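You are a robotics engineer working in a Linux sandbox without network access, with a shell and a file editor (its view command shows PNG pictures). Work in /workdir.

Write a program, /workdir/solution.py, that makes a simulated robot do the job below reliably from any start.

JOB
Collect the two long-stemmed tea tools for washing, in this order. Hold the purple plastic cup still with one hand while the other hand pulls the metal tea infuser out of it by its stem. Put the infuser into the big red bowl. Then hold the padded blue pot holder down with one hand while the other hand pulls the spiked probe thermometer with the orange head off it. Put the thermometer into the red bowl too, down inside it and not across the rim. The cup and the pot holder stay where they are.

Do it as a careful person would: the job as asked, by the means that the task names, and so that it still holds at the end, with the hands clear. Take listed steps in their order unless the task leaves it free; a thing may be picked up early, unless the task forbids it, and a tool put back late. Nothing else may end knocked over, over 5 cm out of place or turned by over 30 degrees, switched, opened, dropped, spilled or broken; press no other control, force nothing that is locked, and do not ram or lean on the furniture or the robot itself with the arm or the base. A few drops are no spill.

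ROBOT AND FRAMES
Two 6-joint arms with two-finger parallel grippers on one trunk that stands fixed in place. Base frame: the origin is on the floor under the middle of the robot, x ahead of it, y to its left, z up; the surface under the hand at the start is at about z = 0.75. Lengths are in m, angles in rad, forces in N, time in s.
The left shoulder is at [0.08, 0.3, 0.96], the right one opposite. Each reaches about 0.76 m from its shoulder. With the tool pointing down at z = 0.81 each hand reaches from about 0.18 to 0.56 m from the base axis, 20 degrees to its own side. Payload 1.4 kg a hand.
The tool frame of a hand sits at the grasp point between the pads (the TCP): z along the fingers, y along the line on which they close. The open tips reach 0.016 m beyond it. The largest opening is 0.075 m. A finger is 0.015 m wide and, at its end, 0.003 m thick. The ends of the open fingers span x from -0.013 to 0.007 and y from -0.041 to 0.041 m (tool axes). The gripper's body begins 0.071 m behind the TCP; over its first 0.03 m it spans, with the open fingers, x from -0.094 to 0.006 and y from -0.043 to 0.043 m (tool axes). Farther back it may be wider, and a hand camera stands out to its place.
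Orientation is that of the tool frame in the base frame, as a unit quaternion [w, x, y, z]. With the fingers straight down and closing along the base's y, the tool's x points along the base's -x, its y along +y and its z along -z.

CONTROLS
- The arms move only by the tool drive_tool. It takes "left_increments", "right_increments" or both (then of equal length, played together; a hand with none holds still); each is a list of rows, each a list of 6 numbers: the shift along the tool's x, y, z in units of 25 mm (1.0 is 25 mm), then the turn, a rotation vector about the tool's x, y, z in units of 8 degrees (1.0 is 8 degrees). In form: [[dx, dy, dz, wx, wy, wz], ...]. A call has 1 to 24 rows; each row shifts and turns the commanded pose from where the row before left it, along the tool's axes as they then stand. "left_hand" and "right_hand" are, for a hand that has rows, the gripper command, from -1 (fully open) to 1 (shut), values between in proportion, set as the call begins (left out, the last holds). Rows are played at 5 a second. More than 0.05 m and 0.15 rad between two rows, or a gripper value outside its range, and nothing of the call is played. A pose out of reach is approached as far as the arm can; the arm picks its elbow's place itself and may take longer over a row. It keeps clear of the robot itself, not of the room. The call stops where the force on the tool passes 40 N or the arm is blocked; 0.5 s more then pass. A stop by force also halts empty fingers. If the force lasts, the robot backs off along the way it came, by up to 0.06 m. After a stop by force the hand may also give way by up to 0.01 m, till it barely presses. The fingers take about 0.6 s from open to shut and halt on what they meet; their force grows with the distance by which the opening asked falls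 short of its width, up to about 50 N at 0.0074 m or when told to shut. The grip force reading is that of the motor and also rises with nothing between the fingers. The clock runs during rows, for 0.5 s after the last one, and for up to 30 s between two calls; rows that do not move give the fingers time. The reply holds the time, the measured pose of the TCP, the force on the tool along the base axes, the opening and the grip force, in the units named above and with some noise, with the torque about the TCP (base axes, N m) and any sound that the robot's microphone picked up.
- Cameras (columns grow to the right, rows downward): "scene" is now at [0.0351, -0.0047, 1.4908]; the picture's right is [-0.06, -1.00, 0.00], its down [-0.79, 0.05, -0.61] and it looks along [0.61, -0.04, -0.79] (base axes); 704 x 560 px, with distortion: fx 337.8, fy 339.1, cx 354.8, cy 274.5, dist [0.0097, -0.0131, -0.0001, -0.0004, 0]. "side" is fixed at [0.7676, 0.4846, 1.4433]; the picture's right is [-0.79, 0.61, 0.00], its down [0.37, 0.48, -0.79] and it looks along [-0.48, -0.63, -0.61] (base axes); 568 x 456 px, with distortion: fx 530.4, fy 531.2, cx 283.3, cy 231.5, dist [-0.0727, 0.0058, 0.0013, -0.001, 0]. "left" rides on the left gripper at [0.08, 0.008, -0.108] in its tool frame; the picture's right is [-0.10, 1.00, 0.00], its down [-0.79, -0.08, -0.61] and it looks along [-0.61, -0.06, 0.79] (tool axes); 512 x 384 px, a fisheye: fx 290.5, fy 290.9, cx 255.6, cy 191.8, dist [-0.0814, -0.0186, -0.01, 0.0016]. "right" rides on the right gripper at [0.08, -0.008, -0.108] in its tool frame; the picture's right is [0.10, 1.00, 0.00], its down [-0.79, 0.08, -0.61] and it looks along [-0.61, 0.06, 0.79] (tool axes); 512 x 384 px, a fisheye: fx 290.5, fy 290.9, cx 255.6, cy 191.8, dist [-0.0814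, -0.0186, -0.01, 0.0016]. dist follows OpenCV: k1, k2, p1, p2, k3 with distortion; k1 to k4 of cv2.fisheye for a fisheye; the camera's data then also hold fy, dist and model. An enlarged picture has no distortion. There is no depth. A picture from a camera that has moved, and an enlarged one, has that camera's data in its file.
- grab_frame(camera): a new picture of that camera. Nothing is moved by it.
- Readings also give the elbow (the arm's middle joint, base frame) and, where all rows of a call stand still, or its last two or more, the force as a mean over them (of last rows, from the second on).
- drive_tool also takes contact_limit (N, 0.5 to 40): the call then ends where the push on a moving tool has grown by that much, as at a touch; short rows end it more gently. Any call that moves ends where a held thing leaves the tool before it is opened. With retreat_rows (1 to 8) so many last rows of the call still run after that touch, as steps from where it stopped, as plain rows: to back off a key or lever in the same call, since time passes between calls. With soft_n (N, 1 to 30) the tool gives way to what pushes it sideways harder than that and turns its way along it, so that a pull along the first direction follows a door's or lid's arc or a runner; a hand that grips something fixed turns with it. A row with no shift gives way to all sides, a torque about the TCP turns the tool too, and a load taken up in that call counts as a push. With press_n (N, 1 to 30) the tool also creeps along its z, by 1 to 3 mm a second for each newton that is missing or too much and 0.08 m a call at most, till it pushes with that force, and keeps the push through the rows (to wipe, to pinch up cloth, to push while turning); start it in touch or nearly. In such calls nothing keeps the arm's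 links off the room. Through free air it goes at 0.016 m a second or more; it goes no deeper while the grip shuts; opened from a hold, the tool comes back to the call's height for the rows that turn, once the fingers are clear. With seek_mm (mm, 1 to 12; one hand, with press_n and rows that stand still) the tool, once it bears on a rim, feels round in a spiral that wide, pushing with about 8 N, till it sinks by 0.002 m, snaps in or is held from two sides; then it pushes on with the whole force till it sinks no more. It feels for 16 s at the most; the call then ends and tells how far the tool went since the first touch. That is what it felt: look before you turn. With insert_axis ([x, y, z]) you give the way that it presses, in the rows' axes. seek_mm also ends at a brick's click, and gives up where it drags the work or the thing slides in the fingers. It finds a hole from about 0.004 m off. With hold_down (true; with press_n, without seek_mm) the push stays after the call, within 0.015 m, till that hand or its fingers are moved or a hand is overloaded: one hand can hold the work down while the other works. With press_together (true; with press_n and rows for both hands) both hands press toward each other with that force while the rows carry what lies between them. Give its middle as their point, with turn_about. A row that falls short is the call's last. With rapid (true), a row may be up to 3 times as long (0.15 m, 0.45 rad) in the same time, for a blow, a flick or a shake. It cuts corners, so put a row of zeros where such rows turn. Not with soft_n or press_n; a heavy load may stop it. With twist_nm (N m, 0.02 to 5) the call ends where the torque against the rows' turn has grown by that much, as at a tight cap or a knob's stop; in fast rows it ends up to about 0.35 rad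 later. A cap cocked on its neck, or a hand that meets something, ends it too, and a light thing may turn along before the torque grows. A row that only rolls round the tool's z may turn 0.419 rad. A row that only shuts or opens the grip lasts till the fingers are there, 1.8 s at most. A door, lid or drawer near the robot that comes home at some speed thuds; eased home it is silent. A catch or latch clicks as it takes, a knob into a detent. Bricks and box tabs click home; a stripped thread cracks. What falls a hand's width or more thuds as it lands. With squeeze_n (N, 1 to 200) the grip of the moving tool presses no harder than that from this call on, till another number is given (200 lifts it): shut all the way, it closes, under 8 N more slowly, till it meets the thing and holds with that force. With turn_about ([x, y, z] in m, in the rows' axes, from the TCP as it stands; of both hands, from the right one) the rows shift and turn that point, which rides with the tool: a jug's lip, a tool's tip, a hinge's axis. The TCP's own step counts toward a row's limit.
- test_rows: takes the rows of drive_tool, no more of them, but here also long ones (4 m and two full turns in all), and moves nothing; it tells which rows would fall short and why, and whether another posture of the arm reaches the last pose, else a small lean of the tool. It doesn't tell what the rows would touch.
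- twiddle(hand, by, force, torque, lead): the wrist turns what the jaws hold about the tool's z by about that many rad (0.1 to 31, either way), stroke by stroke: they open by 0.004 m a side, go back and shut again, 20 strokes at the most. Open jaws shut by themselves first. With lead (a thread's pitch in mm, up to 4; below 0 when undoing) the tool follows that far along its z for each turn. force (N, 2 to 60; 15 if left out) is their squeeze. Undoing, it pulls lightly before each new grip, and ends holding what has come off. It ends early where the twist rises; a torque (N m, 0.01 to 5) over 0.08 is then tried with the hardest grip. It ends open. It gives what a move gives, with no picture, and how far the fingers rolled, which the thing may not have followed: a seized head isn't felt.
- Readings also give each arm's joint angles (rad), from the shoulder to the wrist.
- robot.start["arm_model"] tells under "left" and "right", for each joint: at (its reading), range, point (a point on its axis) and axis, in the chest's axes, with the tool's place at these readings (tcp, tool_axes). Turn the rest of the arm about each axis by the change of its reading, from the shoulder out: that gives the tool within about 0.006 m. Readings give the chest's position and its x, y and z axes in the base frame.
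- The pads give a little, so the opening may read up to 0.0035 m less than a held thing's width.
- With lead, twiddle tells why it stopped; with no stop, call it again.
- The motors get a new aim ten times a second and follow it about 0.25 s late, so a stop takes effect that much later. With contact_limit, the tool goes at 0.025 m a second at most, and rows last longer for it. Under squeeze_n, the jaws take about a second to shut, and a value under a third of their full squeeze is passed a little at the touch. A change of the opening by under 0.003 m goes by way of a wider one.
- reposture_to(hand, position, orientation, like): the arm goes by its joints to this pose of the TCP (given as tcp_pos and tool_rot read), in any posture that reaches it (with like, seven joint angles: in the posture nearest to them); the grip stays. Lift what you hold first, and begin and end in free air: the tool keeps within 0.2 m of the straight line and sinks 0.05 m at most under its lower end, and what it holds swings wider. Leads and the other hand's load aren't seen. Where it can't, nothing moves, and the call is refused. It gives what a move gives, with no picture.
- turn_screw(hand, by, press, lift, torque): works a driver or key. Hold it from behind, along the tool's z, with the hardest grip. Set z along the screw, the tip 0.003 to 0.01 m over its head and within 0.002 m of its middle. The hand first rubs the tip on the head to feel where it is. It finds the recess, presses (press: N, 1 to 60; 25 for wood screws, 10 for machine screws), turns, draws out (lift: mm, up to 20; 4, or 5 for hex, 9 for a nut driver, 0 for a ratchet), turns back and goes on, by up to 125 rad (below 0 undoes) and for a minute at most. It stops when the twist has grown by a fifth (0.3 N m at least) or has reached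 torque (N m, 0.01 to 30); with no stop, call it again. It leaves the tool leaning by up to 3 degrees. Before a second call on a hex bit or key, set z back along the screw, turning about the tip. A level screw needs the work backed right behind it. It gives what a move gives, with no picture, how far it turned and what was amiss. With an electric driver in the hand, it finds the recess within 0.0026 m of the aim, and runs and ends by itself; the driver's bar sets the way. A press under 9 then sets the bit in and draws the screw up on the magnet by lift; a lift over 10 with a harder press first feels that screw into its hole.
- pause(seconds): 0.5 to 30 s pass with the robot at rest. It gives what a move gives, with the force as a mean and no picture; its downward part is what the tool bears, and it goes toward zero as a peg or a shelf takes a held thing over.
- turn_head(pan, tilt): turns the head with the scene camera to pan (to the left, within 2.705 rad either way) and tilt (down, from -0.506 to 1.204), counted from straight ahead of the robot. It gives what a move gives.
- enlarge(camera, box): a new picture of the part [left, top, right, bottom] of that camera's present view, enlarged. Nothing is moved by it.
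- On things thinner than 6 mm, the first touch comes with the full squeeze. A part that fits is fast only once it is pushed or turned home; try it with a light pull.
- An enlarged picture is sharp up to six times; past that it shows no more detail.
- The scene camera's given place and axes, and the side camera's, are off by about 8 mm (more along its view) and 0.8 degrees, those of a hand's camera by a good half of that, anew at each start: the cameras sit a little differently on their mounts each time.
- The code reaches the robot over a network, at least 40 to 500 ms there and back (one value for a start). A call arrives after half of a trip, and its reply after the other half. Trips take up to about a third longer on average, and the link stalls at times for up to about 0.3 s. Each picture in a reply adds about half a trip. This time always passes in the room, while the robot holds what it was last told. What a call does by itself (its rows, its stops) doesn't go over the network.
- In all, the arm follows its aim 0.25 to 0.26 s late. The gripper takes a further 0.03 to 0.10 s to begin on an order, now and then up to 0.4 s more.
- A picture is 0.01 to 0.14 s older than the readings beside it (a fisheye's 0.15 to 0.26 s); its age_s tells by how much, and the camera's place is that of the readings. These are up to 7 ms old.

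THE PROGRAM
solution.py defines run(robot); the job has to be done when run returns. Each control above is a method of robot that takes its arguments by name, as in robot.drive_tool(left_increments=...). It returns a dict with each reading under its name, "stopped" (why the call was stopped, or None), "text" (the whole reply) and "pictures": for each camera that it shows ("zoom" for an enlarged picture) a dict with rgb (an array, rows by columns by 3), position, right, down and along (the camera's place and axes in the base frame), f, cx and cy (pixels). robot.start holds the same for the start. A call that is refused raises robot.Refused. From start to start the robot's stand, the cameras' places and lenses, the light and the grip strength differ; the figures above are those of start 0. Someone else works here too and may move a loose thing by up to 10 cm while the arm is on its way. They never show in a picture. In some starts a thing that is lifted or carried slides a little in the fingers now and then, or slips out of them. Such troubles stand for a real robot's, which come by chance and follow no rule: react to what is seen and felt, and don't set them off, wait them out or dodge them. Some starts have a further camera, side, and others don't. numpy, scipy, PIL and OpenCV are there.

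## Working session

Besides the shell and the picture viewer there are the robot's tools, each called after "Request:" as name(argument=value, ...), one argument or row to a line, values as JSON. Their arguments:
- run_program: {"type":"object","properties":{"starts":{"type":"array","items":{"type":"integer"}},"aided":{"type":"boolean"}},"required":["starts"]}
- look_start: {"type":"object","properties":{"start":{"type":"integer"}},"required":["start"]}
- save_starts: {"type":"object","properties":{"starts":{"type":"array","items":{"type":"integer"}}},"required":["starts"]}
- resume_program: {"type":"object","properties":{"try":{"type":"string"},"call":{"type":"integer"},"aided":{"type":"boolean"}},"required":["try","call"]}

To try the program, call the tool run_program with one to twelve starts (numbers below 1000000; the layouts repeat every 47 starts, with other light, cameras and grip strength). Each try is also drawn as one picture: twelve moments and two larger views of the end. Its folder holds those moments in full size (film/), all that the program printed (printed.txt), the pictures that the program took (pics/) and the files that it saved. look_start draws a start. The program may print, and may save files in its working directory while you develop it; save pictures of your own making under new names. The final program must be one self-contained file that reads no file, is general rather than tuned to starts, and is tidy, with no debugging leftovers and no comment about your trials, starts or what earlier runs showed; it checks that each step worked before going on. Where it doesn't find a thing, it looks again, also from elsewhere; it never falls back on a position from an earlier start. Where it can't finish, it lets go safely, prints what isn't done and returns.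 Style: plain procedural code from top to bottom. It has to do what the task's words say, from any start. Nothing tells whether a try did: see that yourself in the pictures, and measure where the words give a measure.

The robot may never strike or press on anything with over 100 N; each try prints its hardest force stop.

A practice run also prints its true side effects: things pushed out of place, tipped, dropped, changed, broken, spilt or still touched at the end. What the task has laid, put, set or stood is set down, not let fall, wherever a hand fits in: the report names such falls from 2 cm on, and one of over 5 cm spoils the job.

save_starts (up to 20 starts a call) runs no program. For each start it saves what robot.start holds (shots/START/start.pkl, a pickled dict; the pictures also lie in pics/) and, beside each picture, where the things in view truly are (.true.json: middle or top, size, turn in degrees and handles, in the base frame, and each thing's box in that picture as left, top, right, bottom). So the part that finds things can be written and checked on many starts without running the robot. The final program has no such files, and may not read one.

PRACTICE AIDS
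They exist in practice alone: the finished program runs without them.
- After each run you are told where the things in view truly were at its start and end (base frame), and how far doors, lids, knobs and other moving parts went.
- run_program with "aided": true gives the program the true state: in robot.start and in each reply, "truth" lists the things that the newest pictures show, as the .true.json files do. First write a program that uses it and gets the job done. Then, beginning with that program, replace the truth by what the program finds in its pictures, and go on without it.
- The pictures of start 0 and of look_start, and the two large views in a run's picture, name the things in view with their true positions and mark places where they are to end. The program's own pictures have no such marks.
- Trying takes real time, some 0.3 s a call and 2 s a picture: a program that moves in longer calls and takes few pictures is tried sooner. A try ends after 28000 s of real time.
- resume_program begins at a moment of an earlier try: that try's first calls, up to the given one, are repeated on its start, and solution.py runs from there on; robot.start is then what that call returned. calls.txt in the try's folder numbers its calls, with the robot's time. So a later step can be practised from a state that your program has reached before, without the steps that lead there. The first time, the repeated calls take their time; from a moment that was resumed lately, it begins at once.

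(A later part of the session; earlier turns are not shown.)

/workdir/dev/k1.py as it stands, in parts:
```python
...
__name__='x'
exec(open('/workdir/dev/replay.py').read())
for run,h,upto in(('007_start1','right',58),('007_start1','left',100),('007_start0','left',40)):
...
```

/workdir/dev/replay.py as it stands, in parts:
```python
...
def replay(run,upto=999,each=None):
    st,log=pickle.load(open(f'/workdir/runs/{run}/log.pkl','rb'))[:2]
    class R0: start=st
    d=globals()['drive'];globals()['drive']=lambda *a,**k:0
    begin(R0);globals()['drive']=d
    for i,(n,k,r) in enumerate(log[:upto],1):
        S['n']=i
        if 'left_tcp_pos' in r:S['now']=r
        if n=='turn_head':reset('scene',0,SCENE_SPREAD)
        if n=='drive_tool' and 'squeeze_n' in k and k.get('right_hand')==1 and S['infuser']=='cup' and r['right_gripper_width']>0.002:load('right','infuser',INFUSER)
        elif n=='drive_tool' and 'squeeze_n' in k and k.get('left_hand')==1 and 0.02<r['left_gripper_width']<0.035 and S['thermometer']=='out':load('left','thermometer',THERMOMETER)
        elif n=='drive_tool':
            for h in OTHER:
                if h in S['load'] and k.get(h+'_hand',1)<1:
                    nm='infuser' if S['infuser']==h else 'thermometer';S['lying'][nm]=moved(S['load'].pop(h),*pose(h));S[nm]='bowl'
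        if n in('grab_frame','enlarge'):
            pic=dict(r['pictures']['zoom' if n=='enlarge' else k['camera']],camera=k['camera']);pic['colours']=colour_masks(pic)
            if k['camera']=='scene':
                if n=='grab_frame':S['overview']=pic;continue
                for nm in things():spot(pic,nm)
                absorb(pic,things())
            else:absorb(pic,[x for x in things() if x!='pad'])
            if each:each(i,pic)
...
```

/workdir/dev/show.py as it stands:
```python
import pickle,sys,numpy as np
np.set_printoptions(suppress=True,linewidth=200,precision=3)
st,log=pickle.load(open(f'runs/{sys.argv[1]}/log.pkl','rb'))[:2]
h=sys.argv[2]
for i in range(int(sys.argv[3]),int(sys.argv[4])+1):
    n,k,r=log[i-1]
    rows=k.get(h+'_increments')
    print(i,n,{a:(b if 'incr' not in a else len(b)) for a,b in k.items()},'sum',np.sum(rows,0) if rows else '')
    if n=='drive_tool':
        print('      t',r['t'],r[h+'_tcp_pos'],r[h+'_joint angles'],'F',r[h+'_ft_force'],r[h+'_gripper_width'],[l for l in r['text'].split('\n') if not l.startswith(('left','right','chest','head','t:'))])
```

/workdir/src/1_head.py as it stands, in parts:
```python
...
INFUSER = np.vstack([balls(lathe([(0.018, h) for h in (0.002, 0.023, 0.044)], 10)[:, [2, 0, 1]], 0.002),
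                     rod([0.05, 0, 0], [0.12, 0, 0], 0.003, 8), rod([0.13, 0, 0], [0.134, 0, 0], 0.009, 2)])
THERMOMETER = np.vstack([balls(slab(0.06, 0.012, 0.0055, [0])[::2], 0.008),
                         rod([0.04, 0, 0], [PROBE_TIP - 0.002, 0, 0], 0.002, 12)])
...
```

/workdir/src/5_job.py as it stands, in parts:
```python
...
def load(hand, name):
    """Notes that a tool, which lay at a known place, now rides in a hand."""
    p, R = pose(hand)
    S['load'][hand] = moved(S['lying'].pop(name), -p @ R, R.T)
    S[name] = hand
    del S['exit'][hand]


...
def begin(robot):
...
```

Request:
run_program(
  starts=[0,1,2],
  aided=true,
)

```text
start 0: the program ran to its end; ended at 113 s after 52 calls; force stops 0; side effects: none; picture: runs/008_start0/film.png
truly, at the start (base frame, m): purple plastic cup middle [0.61, 0.05, 0.798], turned -90.0 degrees; tea infuser middle [0.61, 0.05, 0.824], turned -90.0 degrees; popcorn bowl top [0.45, -0.15, 0.76], turned -90.0 degrees; pot holder middle [0.43, 0.069, 0.758], turned -90.0 degrees; probe thermometer middle [0.43, 0.056, 0.77], turned -90.0 degrees; popcorn bowl middle [0.45, -0.15, 0.805], turned -90.0 degrees; cork placemat middle [0.43, 0.35, 0.752], turned -90.0 degrees; cork placemat middle [0.43, -0.25, 0.752], turned -90.0 degrees; slice of bread middle [0.729, 0.286, 0.771]; bread board middle [0.73, 0.345, 0.757], turned -90.0 degrees; slice of bread middle [0.729, 0.404, 0.771]
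truly, at the end (base frame, m): purple plastic cup middle [0.61, 0.05, 0.798], turned -90.0 degrees; tea infuser middle [0.61, 0.05, 0.824], turned -90.0 degrees; popcorn bowl top [0.45, -0.15, 0.76], turned -90.0 degrees; pot holder middle [0.43, 0.069, 0.758], turned -90.0 degrees; probe thermometer middle [0.43, 0.056, 0.77], turned -90.0 degrees; popcorn bowl middle [0.45, -0.15, 0.805], turned -90.0 degrees; cork placemat middle [0.43, 0.35, 0.752], turned -90.0 degrees; cork placemat middle [0.43, -0.25, 0.752], turned -90.0 degrees; slice of bread middle [0.729, 0.404, 0.771]
 cup out t 7.4
plan_pull [-85.936  25.493   0.068  86.502  13.32 ] 0.38
   [8] left dtcp [-15.0, 5.0, -26.0] {'cup': [-5, -5, 1], 'bowl': [-3, -5, 0], 'head': [-5, -5, 0]} [(21, {'cup': 0.4, 'bowl': 0.3, 'head': 0.2})] 1 
   [10] left dtcp [24.0, 3.0, 35.0] {'bowl': [0, 1, 0]} [(75, {'bowl': 1.8})] 3 [(41, {'bowl': 1.3})]
TROUBLE the cup is not where it was
   [14] scene dtcp  {'cup': [0, 1, 0], 'bowl': [-1, 1, 1], 'pad': [0, 1, 0], 'head': [-19, -6, 0]} [(24, {'cup': 0.4, 'bowl': 0.7, 'pad': 0.5, 'head': 0.1})] 1 
STEP at call 14 cup out t 28.9
plan_pull [-88.353  25.257   0.068  79.192  10.365] 0.37
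   [17] left dtcp [-13.0, -3.0, -17.0] {'cup': [0, 1, 0], 'bowl': [0, 1, 0], 'head': [0, 1, 0]} [(45, {'cup': 0.4, 'bowl': 0.4, 'head': 0.4})] 5 [(43, {'cup': 0.5, 'bowl': 0.3, 'head': 0.3})]
   [19] left dtcp [2.0, -1.0, 4.0] {'cup': [-1, 1, 0], 'bowl': [-1, 0, 0]} [(14, {'cup': 0.4, 'bowl': 0.4})] 1 
   [22] right dtcp [-4.0, 2.0, 1.0] {'cup': [1, 0, 0], 'bowl': [1, 0, 0]} [(9, {'cup': 0.4, 'bowl': 0.3})] 1 
   [24] right dtcp [-1.0, -1.0, 2.0] {'cup': [0, 0, 0]} [(4, {'cup': 0.3})] 1 
plan_pull [-89.867  25.333   0.068  82.054  11.759] 0.37
   [26] right dtcp [0.0, 0.0, -0.0] {} [] 0 
TROUBLE the cup is not where it was
   [32] scene dtcp  {'cup': [0, 0, 0], 'bowl': [-1, 0, 0], 'pad': [0, 0, 0], 'head': [-19, -5, 0]} [(23, {'cup': 0.4, 'bowl': 0.7, 'pad': 0.4, 'head': 0.1})] 1 
STEP at call 32 cup out t 69.9
plan_pull [-89.824  25.213   0.068  82.991  11.02 ] 0.37
   [35] left dtcp [-5.0, 3.0, -15.0] {'cup': [1, 0, 0], 'bowl': [1, 0, 0], 'head': [0, 0, 1]} [(54, {'cup': 0.5, 'bowl': 0.3, 'head': 0.7})] 5 [(49, {'cup': 0.5, 'bowl': 0.3, 'head': 0.4})]
   [37] left dtcp [-0.0, -3.0, 7.0] {'cup': [0, 0, 0], 'bowl': [0, 0, 0]} [(21, {'cup': 0.3, 'bowl': 0.4})] 1 
   [40] right dtcp [1.0, -0.0, 1.0] {'cup': [0, 0, 0], 'bowl': [0, 0, 0]} [(11, {'cup': 0.3, 'bowl': 0.3})] 1 
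   [42] right dtcp [-0.0, -1.0, 1.0] {'cup': [0, 0, 0], 'bowl': [0, 0, 0]} [(6, {'cup': 0.5, 'bowl': 0.2})] 1 
plan_pull [-89.635  25.213   0.068  81.872  11.838] 0.37
   [44] right dtcp [0.0, 0.0, -0.0] {} [] 0 
TROUBLE the cup is not where it was
   [50] scene dtcp  {'cup': [0, 0, 0], 'bowl': [0, 0, 0], 'pad': [0, 0, 0], 'head': [-19, -5, 0]} [(23, {'cup': 0.4, 'bowl': 0.8, 'pad': 0.4, 'head': 0.2})] 1 
cpu 31.262274211 est {'cup': [0.6088, 0.0533, 0.751, -0.0243], 'bowl': [0.4486, -0.1475, 0.7556, 0.3962], 'pad': [0.4181, 0.0729, 0.7483, -0.0082], 'head': [0.4293, 0.1178, 0.7619, 4.7199]}

start 1: the program ran to its end; ended at 106 s after 52 calls; force stops 0; side effects: tea infuser was dropped, not set down; tea infuser was let fall 24 cm into its place; picture: runs/008_start1/film.png
truly, at the start (base frame, m): purple plastic cup middle [0.66, 0.15, 0.798], turned -90.0 degrees; tea infuser middle [0.66, 0.15, 0.824], turned -90.0 degrees; popcorn bowl top [0.5, -0.05, 0.76], turned -90.0 degrees; pot holder middle [0.48, 0.169, 0.758], turned -90.0 degrees; probe thermometer middle [0.48, 0.156, 0.77], turned -90.0 degrees; popcorn bowl middle [0.5, -0.05, 0.805], turned -90.0 degrees; cork placemat middle [0.48, 0.45, 0.752], turned -90.0 degrees; cork placemat middle [0.48, -0.15, 0.752], turned -90.0 degrees; slice of bread middle [0.779, 0.386, 0.771]; bread board middle [0.78, 0.445, 0.757], turned -90.0 degrees; slice of bread middle [0.779, 0.504, 0.771]
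truly, at the end (base frame, m): purple plastic cup middle [0.674, 0.157, 0.798], turned -84.0 degrees; tea infuser middle [0.615, 0.17, 0.771], turned 7.0 degrees; popcorn bowl top [0.5, -0.05, 0.76], turned -90.0 degrees; pot holder middle [0.48, 0.169, 0.758], turned -90.0 degrees; probe thermometer middle [0.48, 0.156, 0.77], turned -90.0 degrees; popcorn bowl middle [0.5, -0.05, 0.805], turned -90.0 degrees; cork placemat middle [0.48, 0.45, 0.752], turned -90.0 degrees; cork placemat middle [0.48, -0.15, 0.752], turned -90.0 degrees; basil plant middle [0.939, 0.155, 0.865], turned -90.0 degrees
8, 'pad': 0.3, 'head': 0.4})] 1 
STEP at call 5 cup out t 7.8
plan_pull [-76.631  28.063   0.054  64.742   3.574] 0.72
   [8] left dtcp [-4.0, 6.0, -0.0] {'cup': [6, -9, 0], 'bowl': [4, -7, 0], 'head': [7, -7, 0]} [(12, {'cup': 0.3, 'bowl': 0.3, 'head': 0.3})] 1 
   [10] left dtcp [-0.0, 1.0, -0.0] {'cup': [2, 0, 0], 'bowl': [1, -1, 0]} [(16, {'cup': 0.4, 'bowl': 0.5})] 1 
   [13] right dtcp [-3.0, -7.0, -6.0] {'cup': [0, 0, 0], 'bowl': [0, 0, 0], 'head': [0, 0, 0]} [(24, {'cup': 0.8, 'bowl': 0.4, 'head': 0.7})] 1 
   [15] right dtcp [-3.0, 3.0, -7.0] {'cup': [-1, -1, 0]} [(8, {'cup': 0.5})] 1 
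plan_pull [-75.953  26.692   0.057  64.411   5.291] 0.71
   [17] right dtcp [1.0, -1.0, 3.0] {'cup': [0, 0, 0]} [(9, {'cup': 0.6})] 1 
   [18-18] straight right [0.654 0.145 0.869] err [-0.2  0.6 -5.1] [-0.3 -0.   0.3] room 0.019 gap 0.053
   [19] right dtcp [3.0, -4.0, 0.0] {'cup': [-1, 0, 0]} [(10, {'cup': 0.5})] 1 
   [20-21] straight right [0.653 0.146 0.862] err [ 0.5 -0.3  1. ] [ 0.3 -0.1  0.1] room 0.018 gap 0.054
   [23-24] straight left [0.646 0.191 0.807] err [2.2 2.1 2.3] [ 0.  -0.8  0.3] room 0.014 gap 0.034
   [25] left dtcp [-1.0, -1.0, -1.0] {'cup': [0, 0, 0], 'bowl': [-1, 0, 0]} [(10, {'cup': 0.3, 'bowl': 0.4})] 1 
   [26-28] straight left [0.653 0.164 0.807] err [ 1.1 -0.3  5.6] [ 0.1 -0.1 -0. ] room 0.018 gap 0.010
cup width 0.0653
   [30] right dtcp [-1.0, 1.0, 0.0] {'cup': [3, 1, 0]} [(7, {'cup': 0.4})] 1 
   [31-31] straight right [0.656 0.147 0.862] err [-0.  -0.3 -2.1] [ 0.2 -0.4 -0.3] room 0.015 gap 0.008
stem width 0.0048
TROUBLE the right hand did not get where it was sent
   [42] scene dtcp  {'cup': [14, -16, 0], 'bowl': [2, 2, 0], 'pad': [0, 2, 0], 'head': [11, -9, 0]} [(35, {'cup': 0.4, 'bowl': 0.9, 'pad': 0.4, 'head': 0.3})] 1 
STEP at call 42 right out t 86.0
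lay [31.584 25.532  0.    -1.515] 0.17
TROUBLE the right arm was held up
   [46] scene dtcp  {'cup': [-1, 1, 0], 'bowl': [0, 1, 0], 'pad': [0, 0, 0], 'head': [11, -10, -1]} [(34, {'cup': 0.6, 'bowl': 1.0, 'pad': 0.3, 'head': 0.4})] 1 
STEP at call 46 right out t 94.5
lay [31.584 25.532  0.    -1.515] 0.17
TROUBLE the right arm was held up
   [50] scene dtcp  {'cup': [-1, 1, 0], 'bowl': [0, 1, 0], 'pad': [0, 1, 0], 'head': [11, -10, -1]} [(34, {'cup': 0.5, 'bowl': 0.8, 'pad': 0.2, 'head': 0.4})] 1 
cpu 21.835490349 est {'cup': [0.6565, 0.1564, 0.7508, 0.2056], 'bowl': [0.495, -0.0459, 0.7539, 0.7074], 'pad': [0.4612, 0.1744, 0.7512, 1.564], 'head': [0.474, 0.2203, 0.7614, 4.7018]}

start 2: the program ran to its end; ended at 69 s after 30 calls; force stops 2, the hardest at 40 N; side effects: none; picture: runs/008_start2/film.png
truly, at the start (base frame, m): purple plastic cup middle [0.61, 0.15, 0.798], turned -90.0 degrees; tea infuser middle [0.61, 0.15, 0.824], turned -90.0 degrees; popcorn bowl top [0.45, -0.05, 0.76], turned -90.0 degrees; pot holder middle [0.43, 0.169, 0.758], turned -90.0 degrees; probe thermometer middle [0.43, 0.156, 0.77], turned -90.0 degrees; popcorn bowl middle [0.45, -0.05, 0.805], turned -90.0 degrees; cork placemat middle [0.43, 0.45, 0.752], turned -90.0 degrees; cork placemat middle [0.43, -0.15, 0.752], turned -90.0 degrees; slice of bread middle [0.729, 0.386, 0.771]; bread board middle [0.73, 0.445, 0.757], turned -90.0 degrees; slice of bread middle [0.729, 0.504, 0.771]
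truly, at the end (base frame, m): purple plastic cup middle [0.61, 0.15, 0.798], turned -90.0 degrees; tea infuser middle [0.61, 0.15, 0.824], turned -90.0 degrees; popcorn bowl top [0.45, -0.05, 0.76], turned -90.0 degrees; pot holder middle [0.43, 0.169, 0.758], turned -90.0 degrees; probe thermometer middle [0.43, 0.156, 0.77], turned -90.0 degrees; popcorn bowl middle [0.45, -0.05, 0.805], turned -90.0 degrees; cork placemat middle [0.43, 0.45, 0.752], turned -90.0 degrees; cork placemat middle [0.43, -0.15, 0.752], turned -90.0 degrees
   [5] scene dtcp  {'cup': [3, -7, 0], 'bowl': [-13, 0, 0], 'pad': [44, 0, 0], 'head': [7, -1, 0]} [(24, {'cup': 0.5, 'bowl': 0.9, 'pad': 0.2, 'head': 0.2})] 1 
STEP at call 5 cup out t 7.6
plan_pull [-80.911  25.443   0.067  76.311   8.901] 0.38
   [8] left dtcp [-38.0, 9.0, -45.0] {'bowl': [1, -9, 1]} [(38, {'bowl': 1.1})] 3 [(38, {'bowl': 1.1})]
TROUBLE the cup is not where it was
   [12] scene dtcp  {'cup': [0, 2, 0], 'bowl': [0, 2, 0], 'pad': [0, 1, 0], 'head': [10, -2, 0]} [(26, {'cup': 0.4, 'bowl': 0.9, 'pad': 0.2, 'head': 0.4})] 1 
STEP at call 12 cup out t 27.7
plan_pull [-83.189  25.316   0.067  75.918  10.26 ] 0.37
   [15] left dtcp [3.0, -13.0, -16.0] {'cup': [-7, 5, 1], 'bowl': [-4, 4, 0]} [(22, {'cup': 0.4, 'bowl': 0.5})] 1 
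   [16] STOPPED stopped in row 2 (left hand): the force on the tool passed its limit at 40 N (the readings are from after the stop); the commanded pose is now the measured one
TROUBLE the left arm was stopped: stopped in row 2 (left hand): the force on the tool passed its limit at 40 N (the readings are from after the stop); the commanded pose is now the measured one
   [20] scene dtcp  {'cup': [1, 0, 0], 'bowl': [1, 0, 0], 'pad': [1, 0, 0], 'head': [1, 0, 0]} [(27, {'cup': 0.4, 'bowl': 0.9, 'pad': 0.2, 'head': 0.6})] 1 
STEP at call 20 cup out t 47.1
plan_pull [-83.554  25.232   0.067  77.648   9.73 ] 0.37
   [23] left dtcp [3.0, -0.0, 0.0] {'cup': [-1, -1, 0], 'bowl': [0, -1, 0]} [(14, {'cup': 0.4, 'bowl': 0.5})] 1 
   [24] STOPPED stopped in row 4 (left hand): the force on the tool passed its limit at 40 N (the readings are from after the stop); the commanded pose is now the measured one
TROUBLE the left arm was stopped: stopped in row 4 (left hand): the force on the tool passed its limit at 40 N (the readings are from after the stop); the commanded pose is now the measured one
   [28] scene dtcp  {'cup': [1, 1, 0], 'bowl': [0, 1, 0], 'pad': [1, 1, 0], 'head': [1, 1, 0]} [(34, {'cup': 0.4, 'bowl': 0.9, 'pad': 0.2, 'head': 0.7})] 1 
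cpu 26.568296948 est {'cup': [0.6152, 0.1483, 0.7514, 0.1693], 'bowl': [0.4569, -0.054, 0.7546, 1.0896], 'pad': [0.4238, 0.1661, 0.7499, 0.0009], 'head': [0.436, 0.2123, 0.7616, 4.6836]}
```

```bash
cd /workdir && python3 dev/show.py 008_start0 left 6 11; python3 dev/show.py 008_start0 left 15 19;  python3 dev/show.py 008_start2 left 6 25; python3 dev/show.py 008_start1 right 30 48
```

```text
6 drive_tool {'left_increments': 3, 'left_hand': -1.0} sum [0. 0. 0. 0. 0. 0.]
      t 16.4 [0.3388, 0.371, 0.9993] [-0.248, -0.01, 0.0, 1.747, 1.152, 1.511, -0.236] F [2.1, 0.3, 1.3] 0.0751 []
7 drive_tool {'left_increments': 18} sum [-10.675  -0.233  10.199   4.823  -3.719   9.128]
      t 20.8 [0.6217, 0.1441, 0.9137] [0.11, 1.155, 0.0, 0.44, 1.15, 0.756, -1.154] F [-9.8, 0.9, -0.1] 0.0751 []
8 grab_frame {'camera': 'left'} sum 
9 drive_tool {'left_increments': 5} sum [ 0.908 -0.297  1.783  0.382 -2.002  0.661]
      t 22.8 [0.6187, 0.1144, 0.8465] [0.098, 1.166, 0.0, 0.813, 0.73, 0.469, -1.189] F [14.8, 0.7, -2.0] 0.0751 []
10 grab_frame {'camera': 'left'} sum 
11 drive_tool {'left_increments': 20} sum [  8.343  -1.595 -12.983  -6.1     5.471  -9.391]
      t 27.8 [0.336, 0.3682, 0.9958] [-0.244, -0.019, 0.0, 1.768, 1.147, 1.501, -0.26] F [2.9, 0.3, 1.9] 0.0751 []
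15 drive_tool {'left_increments': 3, 'left_hand': -1.0} sum [0. 0. 0. 0. 0. 0.]
      t 37.7 [0.3357, 0.3682, 0.9956] [-0.244, -0.019, 0.0, 1.77, 1.147, 1.501, -0.258] F [2.4, 0.4, 1.5] 0.0751 []
16 drive_tool {'left_increments': 18} sum [-10.975  -0.074  10.423   4.781  -3.802   9.249]
      t 42.2 [0.6138, 0.134, 0.896] [0.131, 1.15, 0.0, 0.504, 1.127, 0.766, -1.171] F [3.6, 0.0, -1.0] 0.0751 []
17 grab_frame {'camera': 'left'} sum 
18 drive_tool {'left_increments': 6} sum [ 1.818 -0.253  1.862  0.715 -1.997  0.281]
      t 45.1 [0.6152, 0.1174, 0.8412] [0.094, 1.281, 0.0, 0.585, 0.967, 0.461, -1.292] F [-7.2, -0.6, 1.6] 0.0751 []
19 grab_frame {'camera': 'left'} sum 
6 drive_tool {'left_increments': 3, 'left_hand': -1.0} sum [0. 0. 0. 0. 0. 0.]
      t 18.4 [0.3395, 0.3695, 0.9983] [-0.244, -0.009, 0.0, 1.747, 1.15, 1.508, -0.236] F [3.0, 1.0, 1.1] 0.075 []
7 drive_tool {'left_increments': 17} sum [-9.241  2.164  9.195  4.16  -3.995  8.35 ]
      t 22.5 [0.6463, 0.2406, 0.9159] [-0.059, 1.169, 0.0, 0.412, 1.141, 0.745, -1.189] F [-11.5, -1.7, -0.6] 0.075 []
8 grab_frame {'camera': 'left'} sum 
9 drive_tool {'left_increments': 15} sum [  5.883  -2.329 -10.823  -4.844   3.23   -7.206]
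      t 26.6 [0.3779, 0.3698, 1.0312] [-0.225, -0.028, 0.0, 1.669, 1.059, 1.482, -0.278] F [5.2, 1.9, 3.4] 0.075 []
10 turn_head {'pan': 0, 'tilt': 0.92} sum 
11 grab_frame {'camera': 'scene'} sum 
12 enlarge {'camera': 'scene', 'box': [142, 198, 568, 407]} sum 
13 drive_tool {'left_increments': 3, 'left_hand': -1.0} sum [0. 0. 0. 0. 0. 0.]
      t 36.0 [0.3797, 0.3702, 1.0293] [-0.225, -0.03, 0.0, 1.679, 1.044, 1.482, -0.278] F [4.9, 1.7, 3.1] 0.075 []
14 drive_tool {'left_increments': 18} sum [-7.49   2.496  9.213  4.061 -4.271  9.623]
      t 40.4 [0.6586, 0.2357, 0.9755] [-0.058, 1.091, 0.0, 0.387, 1.15, 0.7, -1.461] F [-9.5, -0.9, -2.4] 0.075 []
15 grab_frame {'camera': 'left'} sum 
16 drive_tool {'left_increments': 13} sum [ 2.641 -1.397  1.67   0.518 -1.657 -0.528]
      t 41.7 [0.642, 0.2363, 0.9272] [-0.059, 1.107, 0.0, 0.501, 1.161, 0.703, -1.463] F [-13.6, -2.3, -6.5] 0.075 ['stops so far: 1, the hardest at 40 N', 'stopped in row 2 (left hand): the force on the tool passed its limit at 40 N (the readings are from after the stop); the commanded pose is now the measured one']
17 drive_tool {'left_increments': 18} sum [  5.946  -2.796 -10.949  -4.898   3.897  -9.157]
      t 46.0 [0.3711, 0.3805, 1.0578] [-0.257, -0.161, 0.0, 1.728, 0.983, 1.492, -0.274] F [3.4, 0.4, 4.3] 0.075 ['stops so far: 1, the hardest at 40 N']
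18 turn_head {'pan': 0, 'tilt': 0.92} sum 
19 grab_frame {'camera': 'scene'} sum 
20 enlarge {'camera': 'scene', 'box': [142, 198, 568, 407]} sum 
21 drive_tool {'left_increments': 3, 'left_hand': -1.0} sum [0. 0. 0. 0. 0. 0.]
      t 55.7 [0.3696, 0.3798, 1.0549] [-0.257, -0.162, 0.0, 1.737, 0.984, 1.491, -0.274] F [1.6, 0.7, 3.3] 0.075 ['stops so far: 1, the hardest at 40 N']
22 drive_tool {'left_increments': 18} sum [-6.986  2.422  9.953  4.404 -3.994  9.519]
      t 60.0 [0.6567, 0.2554, 1.0011] [-0.084, 1.0, 0.0, 0.464, 1.124, 0.73, -1.491] F [-11.3, -1.3, -3.6] 0.075 ['stops so far: 1, the hardest at 40 N']
23 grab_frame {'camera': 'left'} sum 
24 drive_tool {'left_increments': 7} sum [ 2.72  -2.228  3.195  0.863 -1.921 -0.799]
      t 61.6 [0.6386, 0.2411, 0.8901] [-0.089, 1.182, 0.0, 0.517, 1.157, 0.62, -1.52] F [-9.2, -1.7, -6.0] 0.075 ['stops so far: 2, the hardest at 40 N', 'stopped in row 4 (left hand): the force on the tool passed its limit at 40 N (the readings are from after the stop); the commanded pose is now the measured one']
25 drive_tool {'left_increments': 18} sum [  4.839  -3.211 -11.756  -5.316   4.115  -9.069]
      t 65.9 [0.3664, 0.3799, 1.0573] [-0.255, -0.183, 0.0, 1.751, 0.979, 1.496, -0.286] F [3.5, -0.1, 3.5] 0.075 ['stops so far: 2, the hardest at 40 N']
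30 grab_frame {'camera': 'right'} sum 
31 drive_tool {'right_increments': 5} sum [ 0.828 -0.228 -0.022  0.061  0.211  0.228]
      t 64.8 [0.6544, 0.1495, 0.8758] [0.524, 1.484, 0.0, 0.541, -0.405, 0.958, -0.086] F [-9.1, -5.3, 3.0] 0.0161 []
32 drive_tool {'squeeze_n': 40, 'right_increments': 7, 'right_hand': 1.0} sum [0. 0. 0. 0. 0. 0.]
      t 67.3 [0.6559, 0.1498, 0.8774] [0.522, 1.496, 0.0, 0.517, -0.403, 0.96, -0.084] F [5.1, 2.6, 0.1] 0.0048 []
33 grab_frame {'camera': 'right'} sum 
34 drive_tool {'right_increments': 21} sum [-5.418 -0.178 -0.109  0.038 -0.209 -0.141]
      t 72.6 [0.6531, 0.1487, 0.9965] [0.525, 1.319, 0.0, 0.396, -0.101, 0.969, -0.086] F [-2.2, -2.8, -0.4] 0.0048 []
35 drive_tool {'right_increments': 5} sum [ 1.062 -0.096  0.019 -0.022  0.104  0.098]
      t 74.3 [0.6553, 0.1483, 0.9721] [0.522, 1.361, 0.0, 0.391, -0.117, 0.967, -0.082] F [5.1, 4.2, -0.5] 0.0048 []
36 drive_tool {'right_increments': 5} sum [-0.668  0.177  0.047 -0.063 -0.171 -0.16 ]
      t 76.1 [0.652, 0.1506, 0.9751] [0.525, 1.339, 0.0, 0.429, -0.136, 0.962, -0.084] F [8.0, 4.7, -1.2] 0.0048 []
37 drive_tool {'left_increments': 3, 'left_hand': -1.0} sum 
      t 77.4 [0.652, 0.1507, 0.9752] [0.527, 1.339, 0.0, 0.429, -0.136, 0.962, -0.084] F [8.4, 3.2, -0.7] 0.0048 []
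38 drive_tool {'left_increments': 11} sum 
      t 80.3 [0.6518, 0.1508, 0.9749] [0.527, 1.337, 0.0, 0.431, -0.136, 0.962, -0.084] F [6.9, 3.8, -1.4] 0.0048 []
39 drive_tool {'left_increments': 18} sum 
      t 84.8 [0.6516, 0.151, 0.9751] [0.527, 1.337, 0.0, 0.431, -0.136, 0.962, -0.084] F [7.1, 4.1, -2.2] 0.0048 []
40 turn_head {'pan': 0, 'tilt': 0.92} sum 
41 grab_frame {'camera': 'scene'} sum 
42 enlarge {'camera': 'scene', 'box': [159, 204, 550, 396]} sum 
43 drive_tool {'right_increments': 22} sum [ 3.663 -1.368 -3.453  3.955  8.108  2.269]
      t 93.2 [0.5965, 0.0651, 1.0414] [0.534, 1.035, 0.0, 0.319, 0.785, 1.307, -0.054] F [1.1, 0.9, -1.2] 0.0048 []
44 turn_head {'pan': 0, 'tilt': 0.92} sum 
45 grab_frame {'camera': 'scene'} sum 
46 enlarge {'camera': 'scene', 'box': [159, 204, 550, 396]} sum 
47 drive_tool {'right_increments': 13} sum [-0.142 -0.116 -1.111  0.09  -0.136  0.009]
      t 101.4 [0.5888, 0.0536, 1.0644] [0.522, 0.843, 0.0, 0.621, 0.637, 1.3, -0.044] F [0.1, 0.1, 0.4] 0.0048 []
48 turn_head {'pan': 0, 'tilt': 0.92} sum 
```

View /workdir/runs/008_start2/film.png

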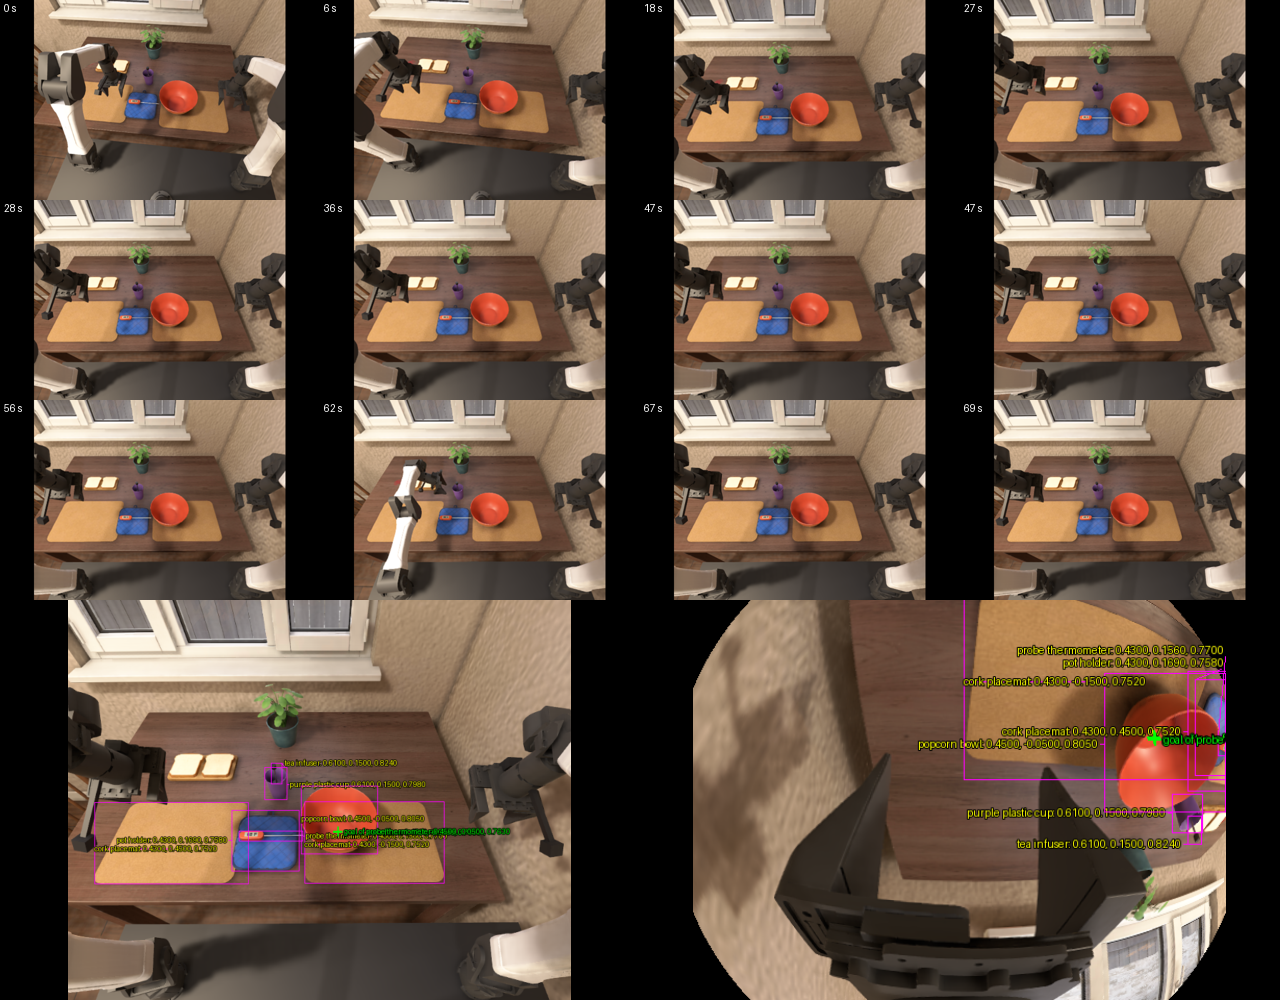

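```bash
cd /workdir && python3 - <<'E'
s=open('dev/replay.py').read()
s=s.replace("""    d=globals()['drive'];globals()['drive']=lambda *a,**k:0
    begin(R0);globals()['drive']=d
""","""    d=globals()['drive'];globals()['drive']=lambda *a,**k:0
    begin(R0);globals()['drive']=d
""").replace("load('right','infuser',INFUSER)","S['exit']['right']=0;load('right','infuser')").replace("load('left','thermometer',THERMOMETER)","S['exit']['left']=0;load('left','thermometer')")
open('dev/replay.py','w').write(s)
E
python3 dev/replay.py 008_start2 8 15 23; ls runs/008_start2/film runs/008_start2/pics/*.png
```

```text
   [5] scene dtcp  {'cup': [3, -7, 0], 'bowl': [-13, 0, 0], 'pad': [44, 0, 0], 'head': [7, -1, 0]} [(24, {'cup': 0.5, 'bowl': 0.9, 'pad': 0.2, 'head': 0.2})] 1 
   [8] left dtcp [-38.0, 9.0, -45.0] {'bowl': [1, -9, 1]} [(38, {'bowl': 1.1})] 3 [(38, {'bowl': 1.1})]
   [12] scene dtcp  {'cup': [0, 2, 0], 'bowl': [0, 2, 0], 'pad': [0, 1, 0], 'head': [10, -2, 0]} [(26, {'cup': 0.4, 'bowl': 0.9, 'pad': 0.2, 'head': 0.4})] 1 
   [15] left dtcp [3.0, -13.0, -16.0] {'cup': [-7, 5, 1], 'bowl': [-4, 4, 0]} [(22, {'cup': 0.4, 'bowl': 0.5})] 1 
   [20] scene dtcp  {'cup': [1, 0, 0], 'bowl': [1, 0, 0], 'pad': [1, 0, 0], 'head': [1, 0, 0]} [(27, {'cup': 0.4, 'bowl': 0.9, 'pad': 0.2, 'head': 0.6})] 1 
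   [23] left dtcp [3.0, -0.0, 0.0] {'cup': [-1, -1, 0], 'bowl': [0, -1, 0]} [(14, {'cup': 0.4, 'bowl': 0.5})] 1 
runs/008_start2/pics/000_left.png
runs/008_start2/pics/000_right.png
runs/008_start2/pics/000_scene.png
runs/008_start2/pics/000_side.png
runs/008_start2/pics/005_scene.png
runs/008_start2/pics/006_zoom.png
runs/008_start2/pics/010_left.png
runs/008_start2/pics/014_scene.png
runs/008_start2/pics/015_zoom.png
runs/008_start2/pics/019_left.png
runs/008_start2/pics/025_scene.png
runs/008_start2/pics/026_zoom.png
runs/008_start2/pics/030_left.png
runs/008_start2/pics/036_scene.png
runs/008_start2/pics/037_zoom.png
runs/008_start2/pics/039_zoom.png

runs/008_start2/film:
00_0s.png
01_6s.png
02_18s.png
03_27s.png
04_28s.png
05_36s.png
06_47s.png
07_47s.png
08_56s.png
09_62s.png
10_67s.png
11_69s.png
```

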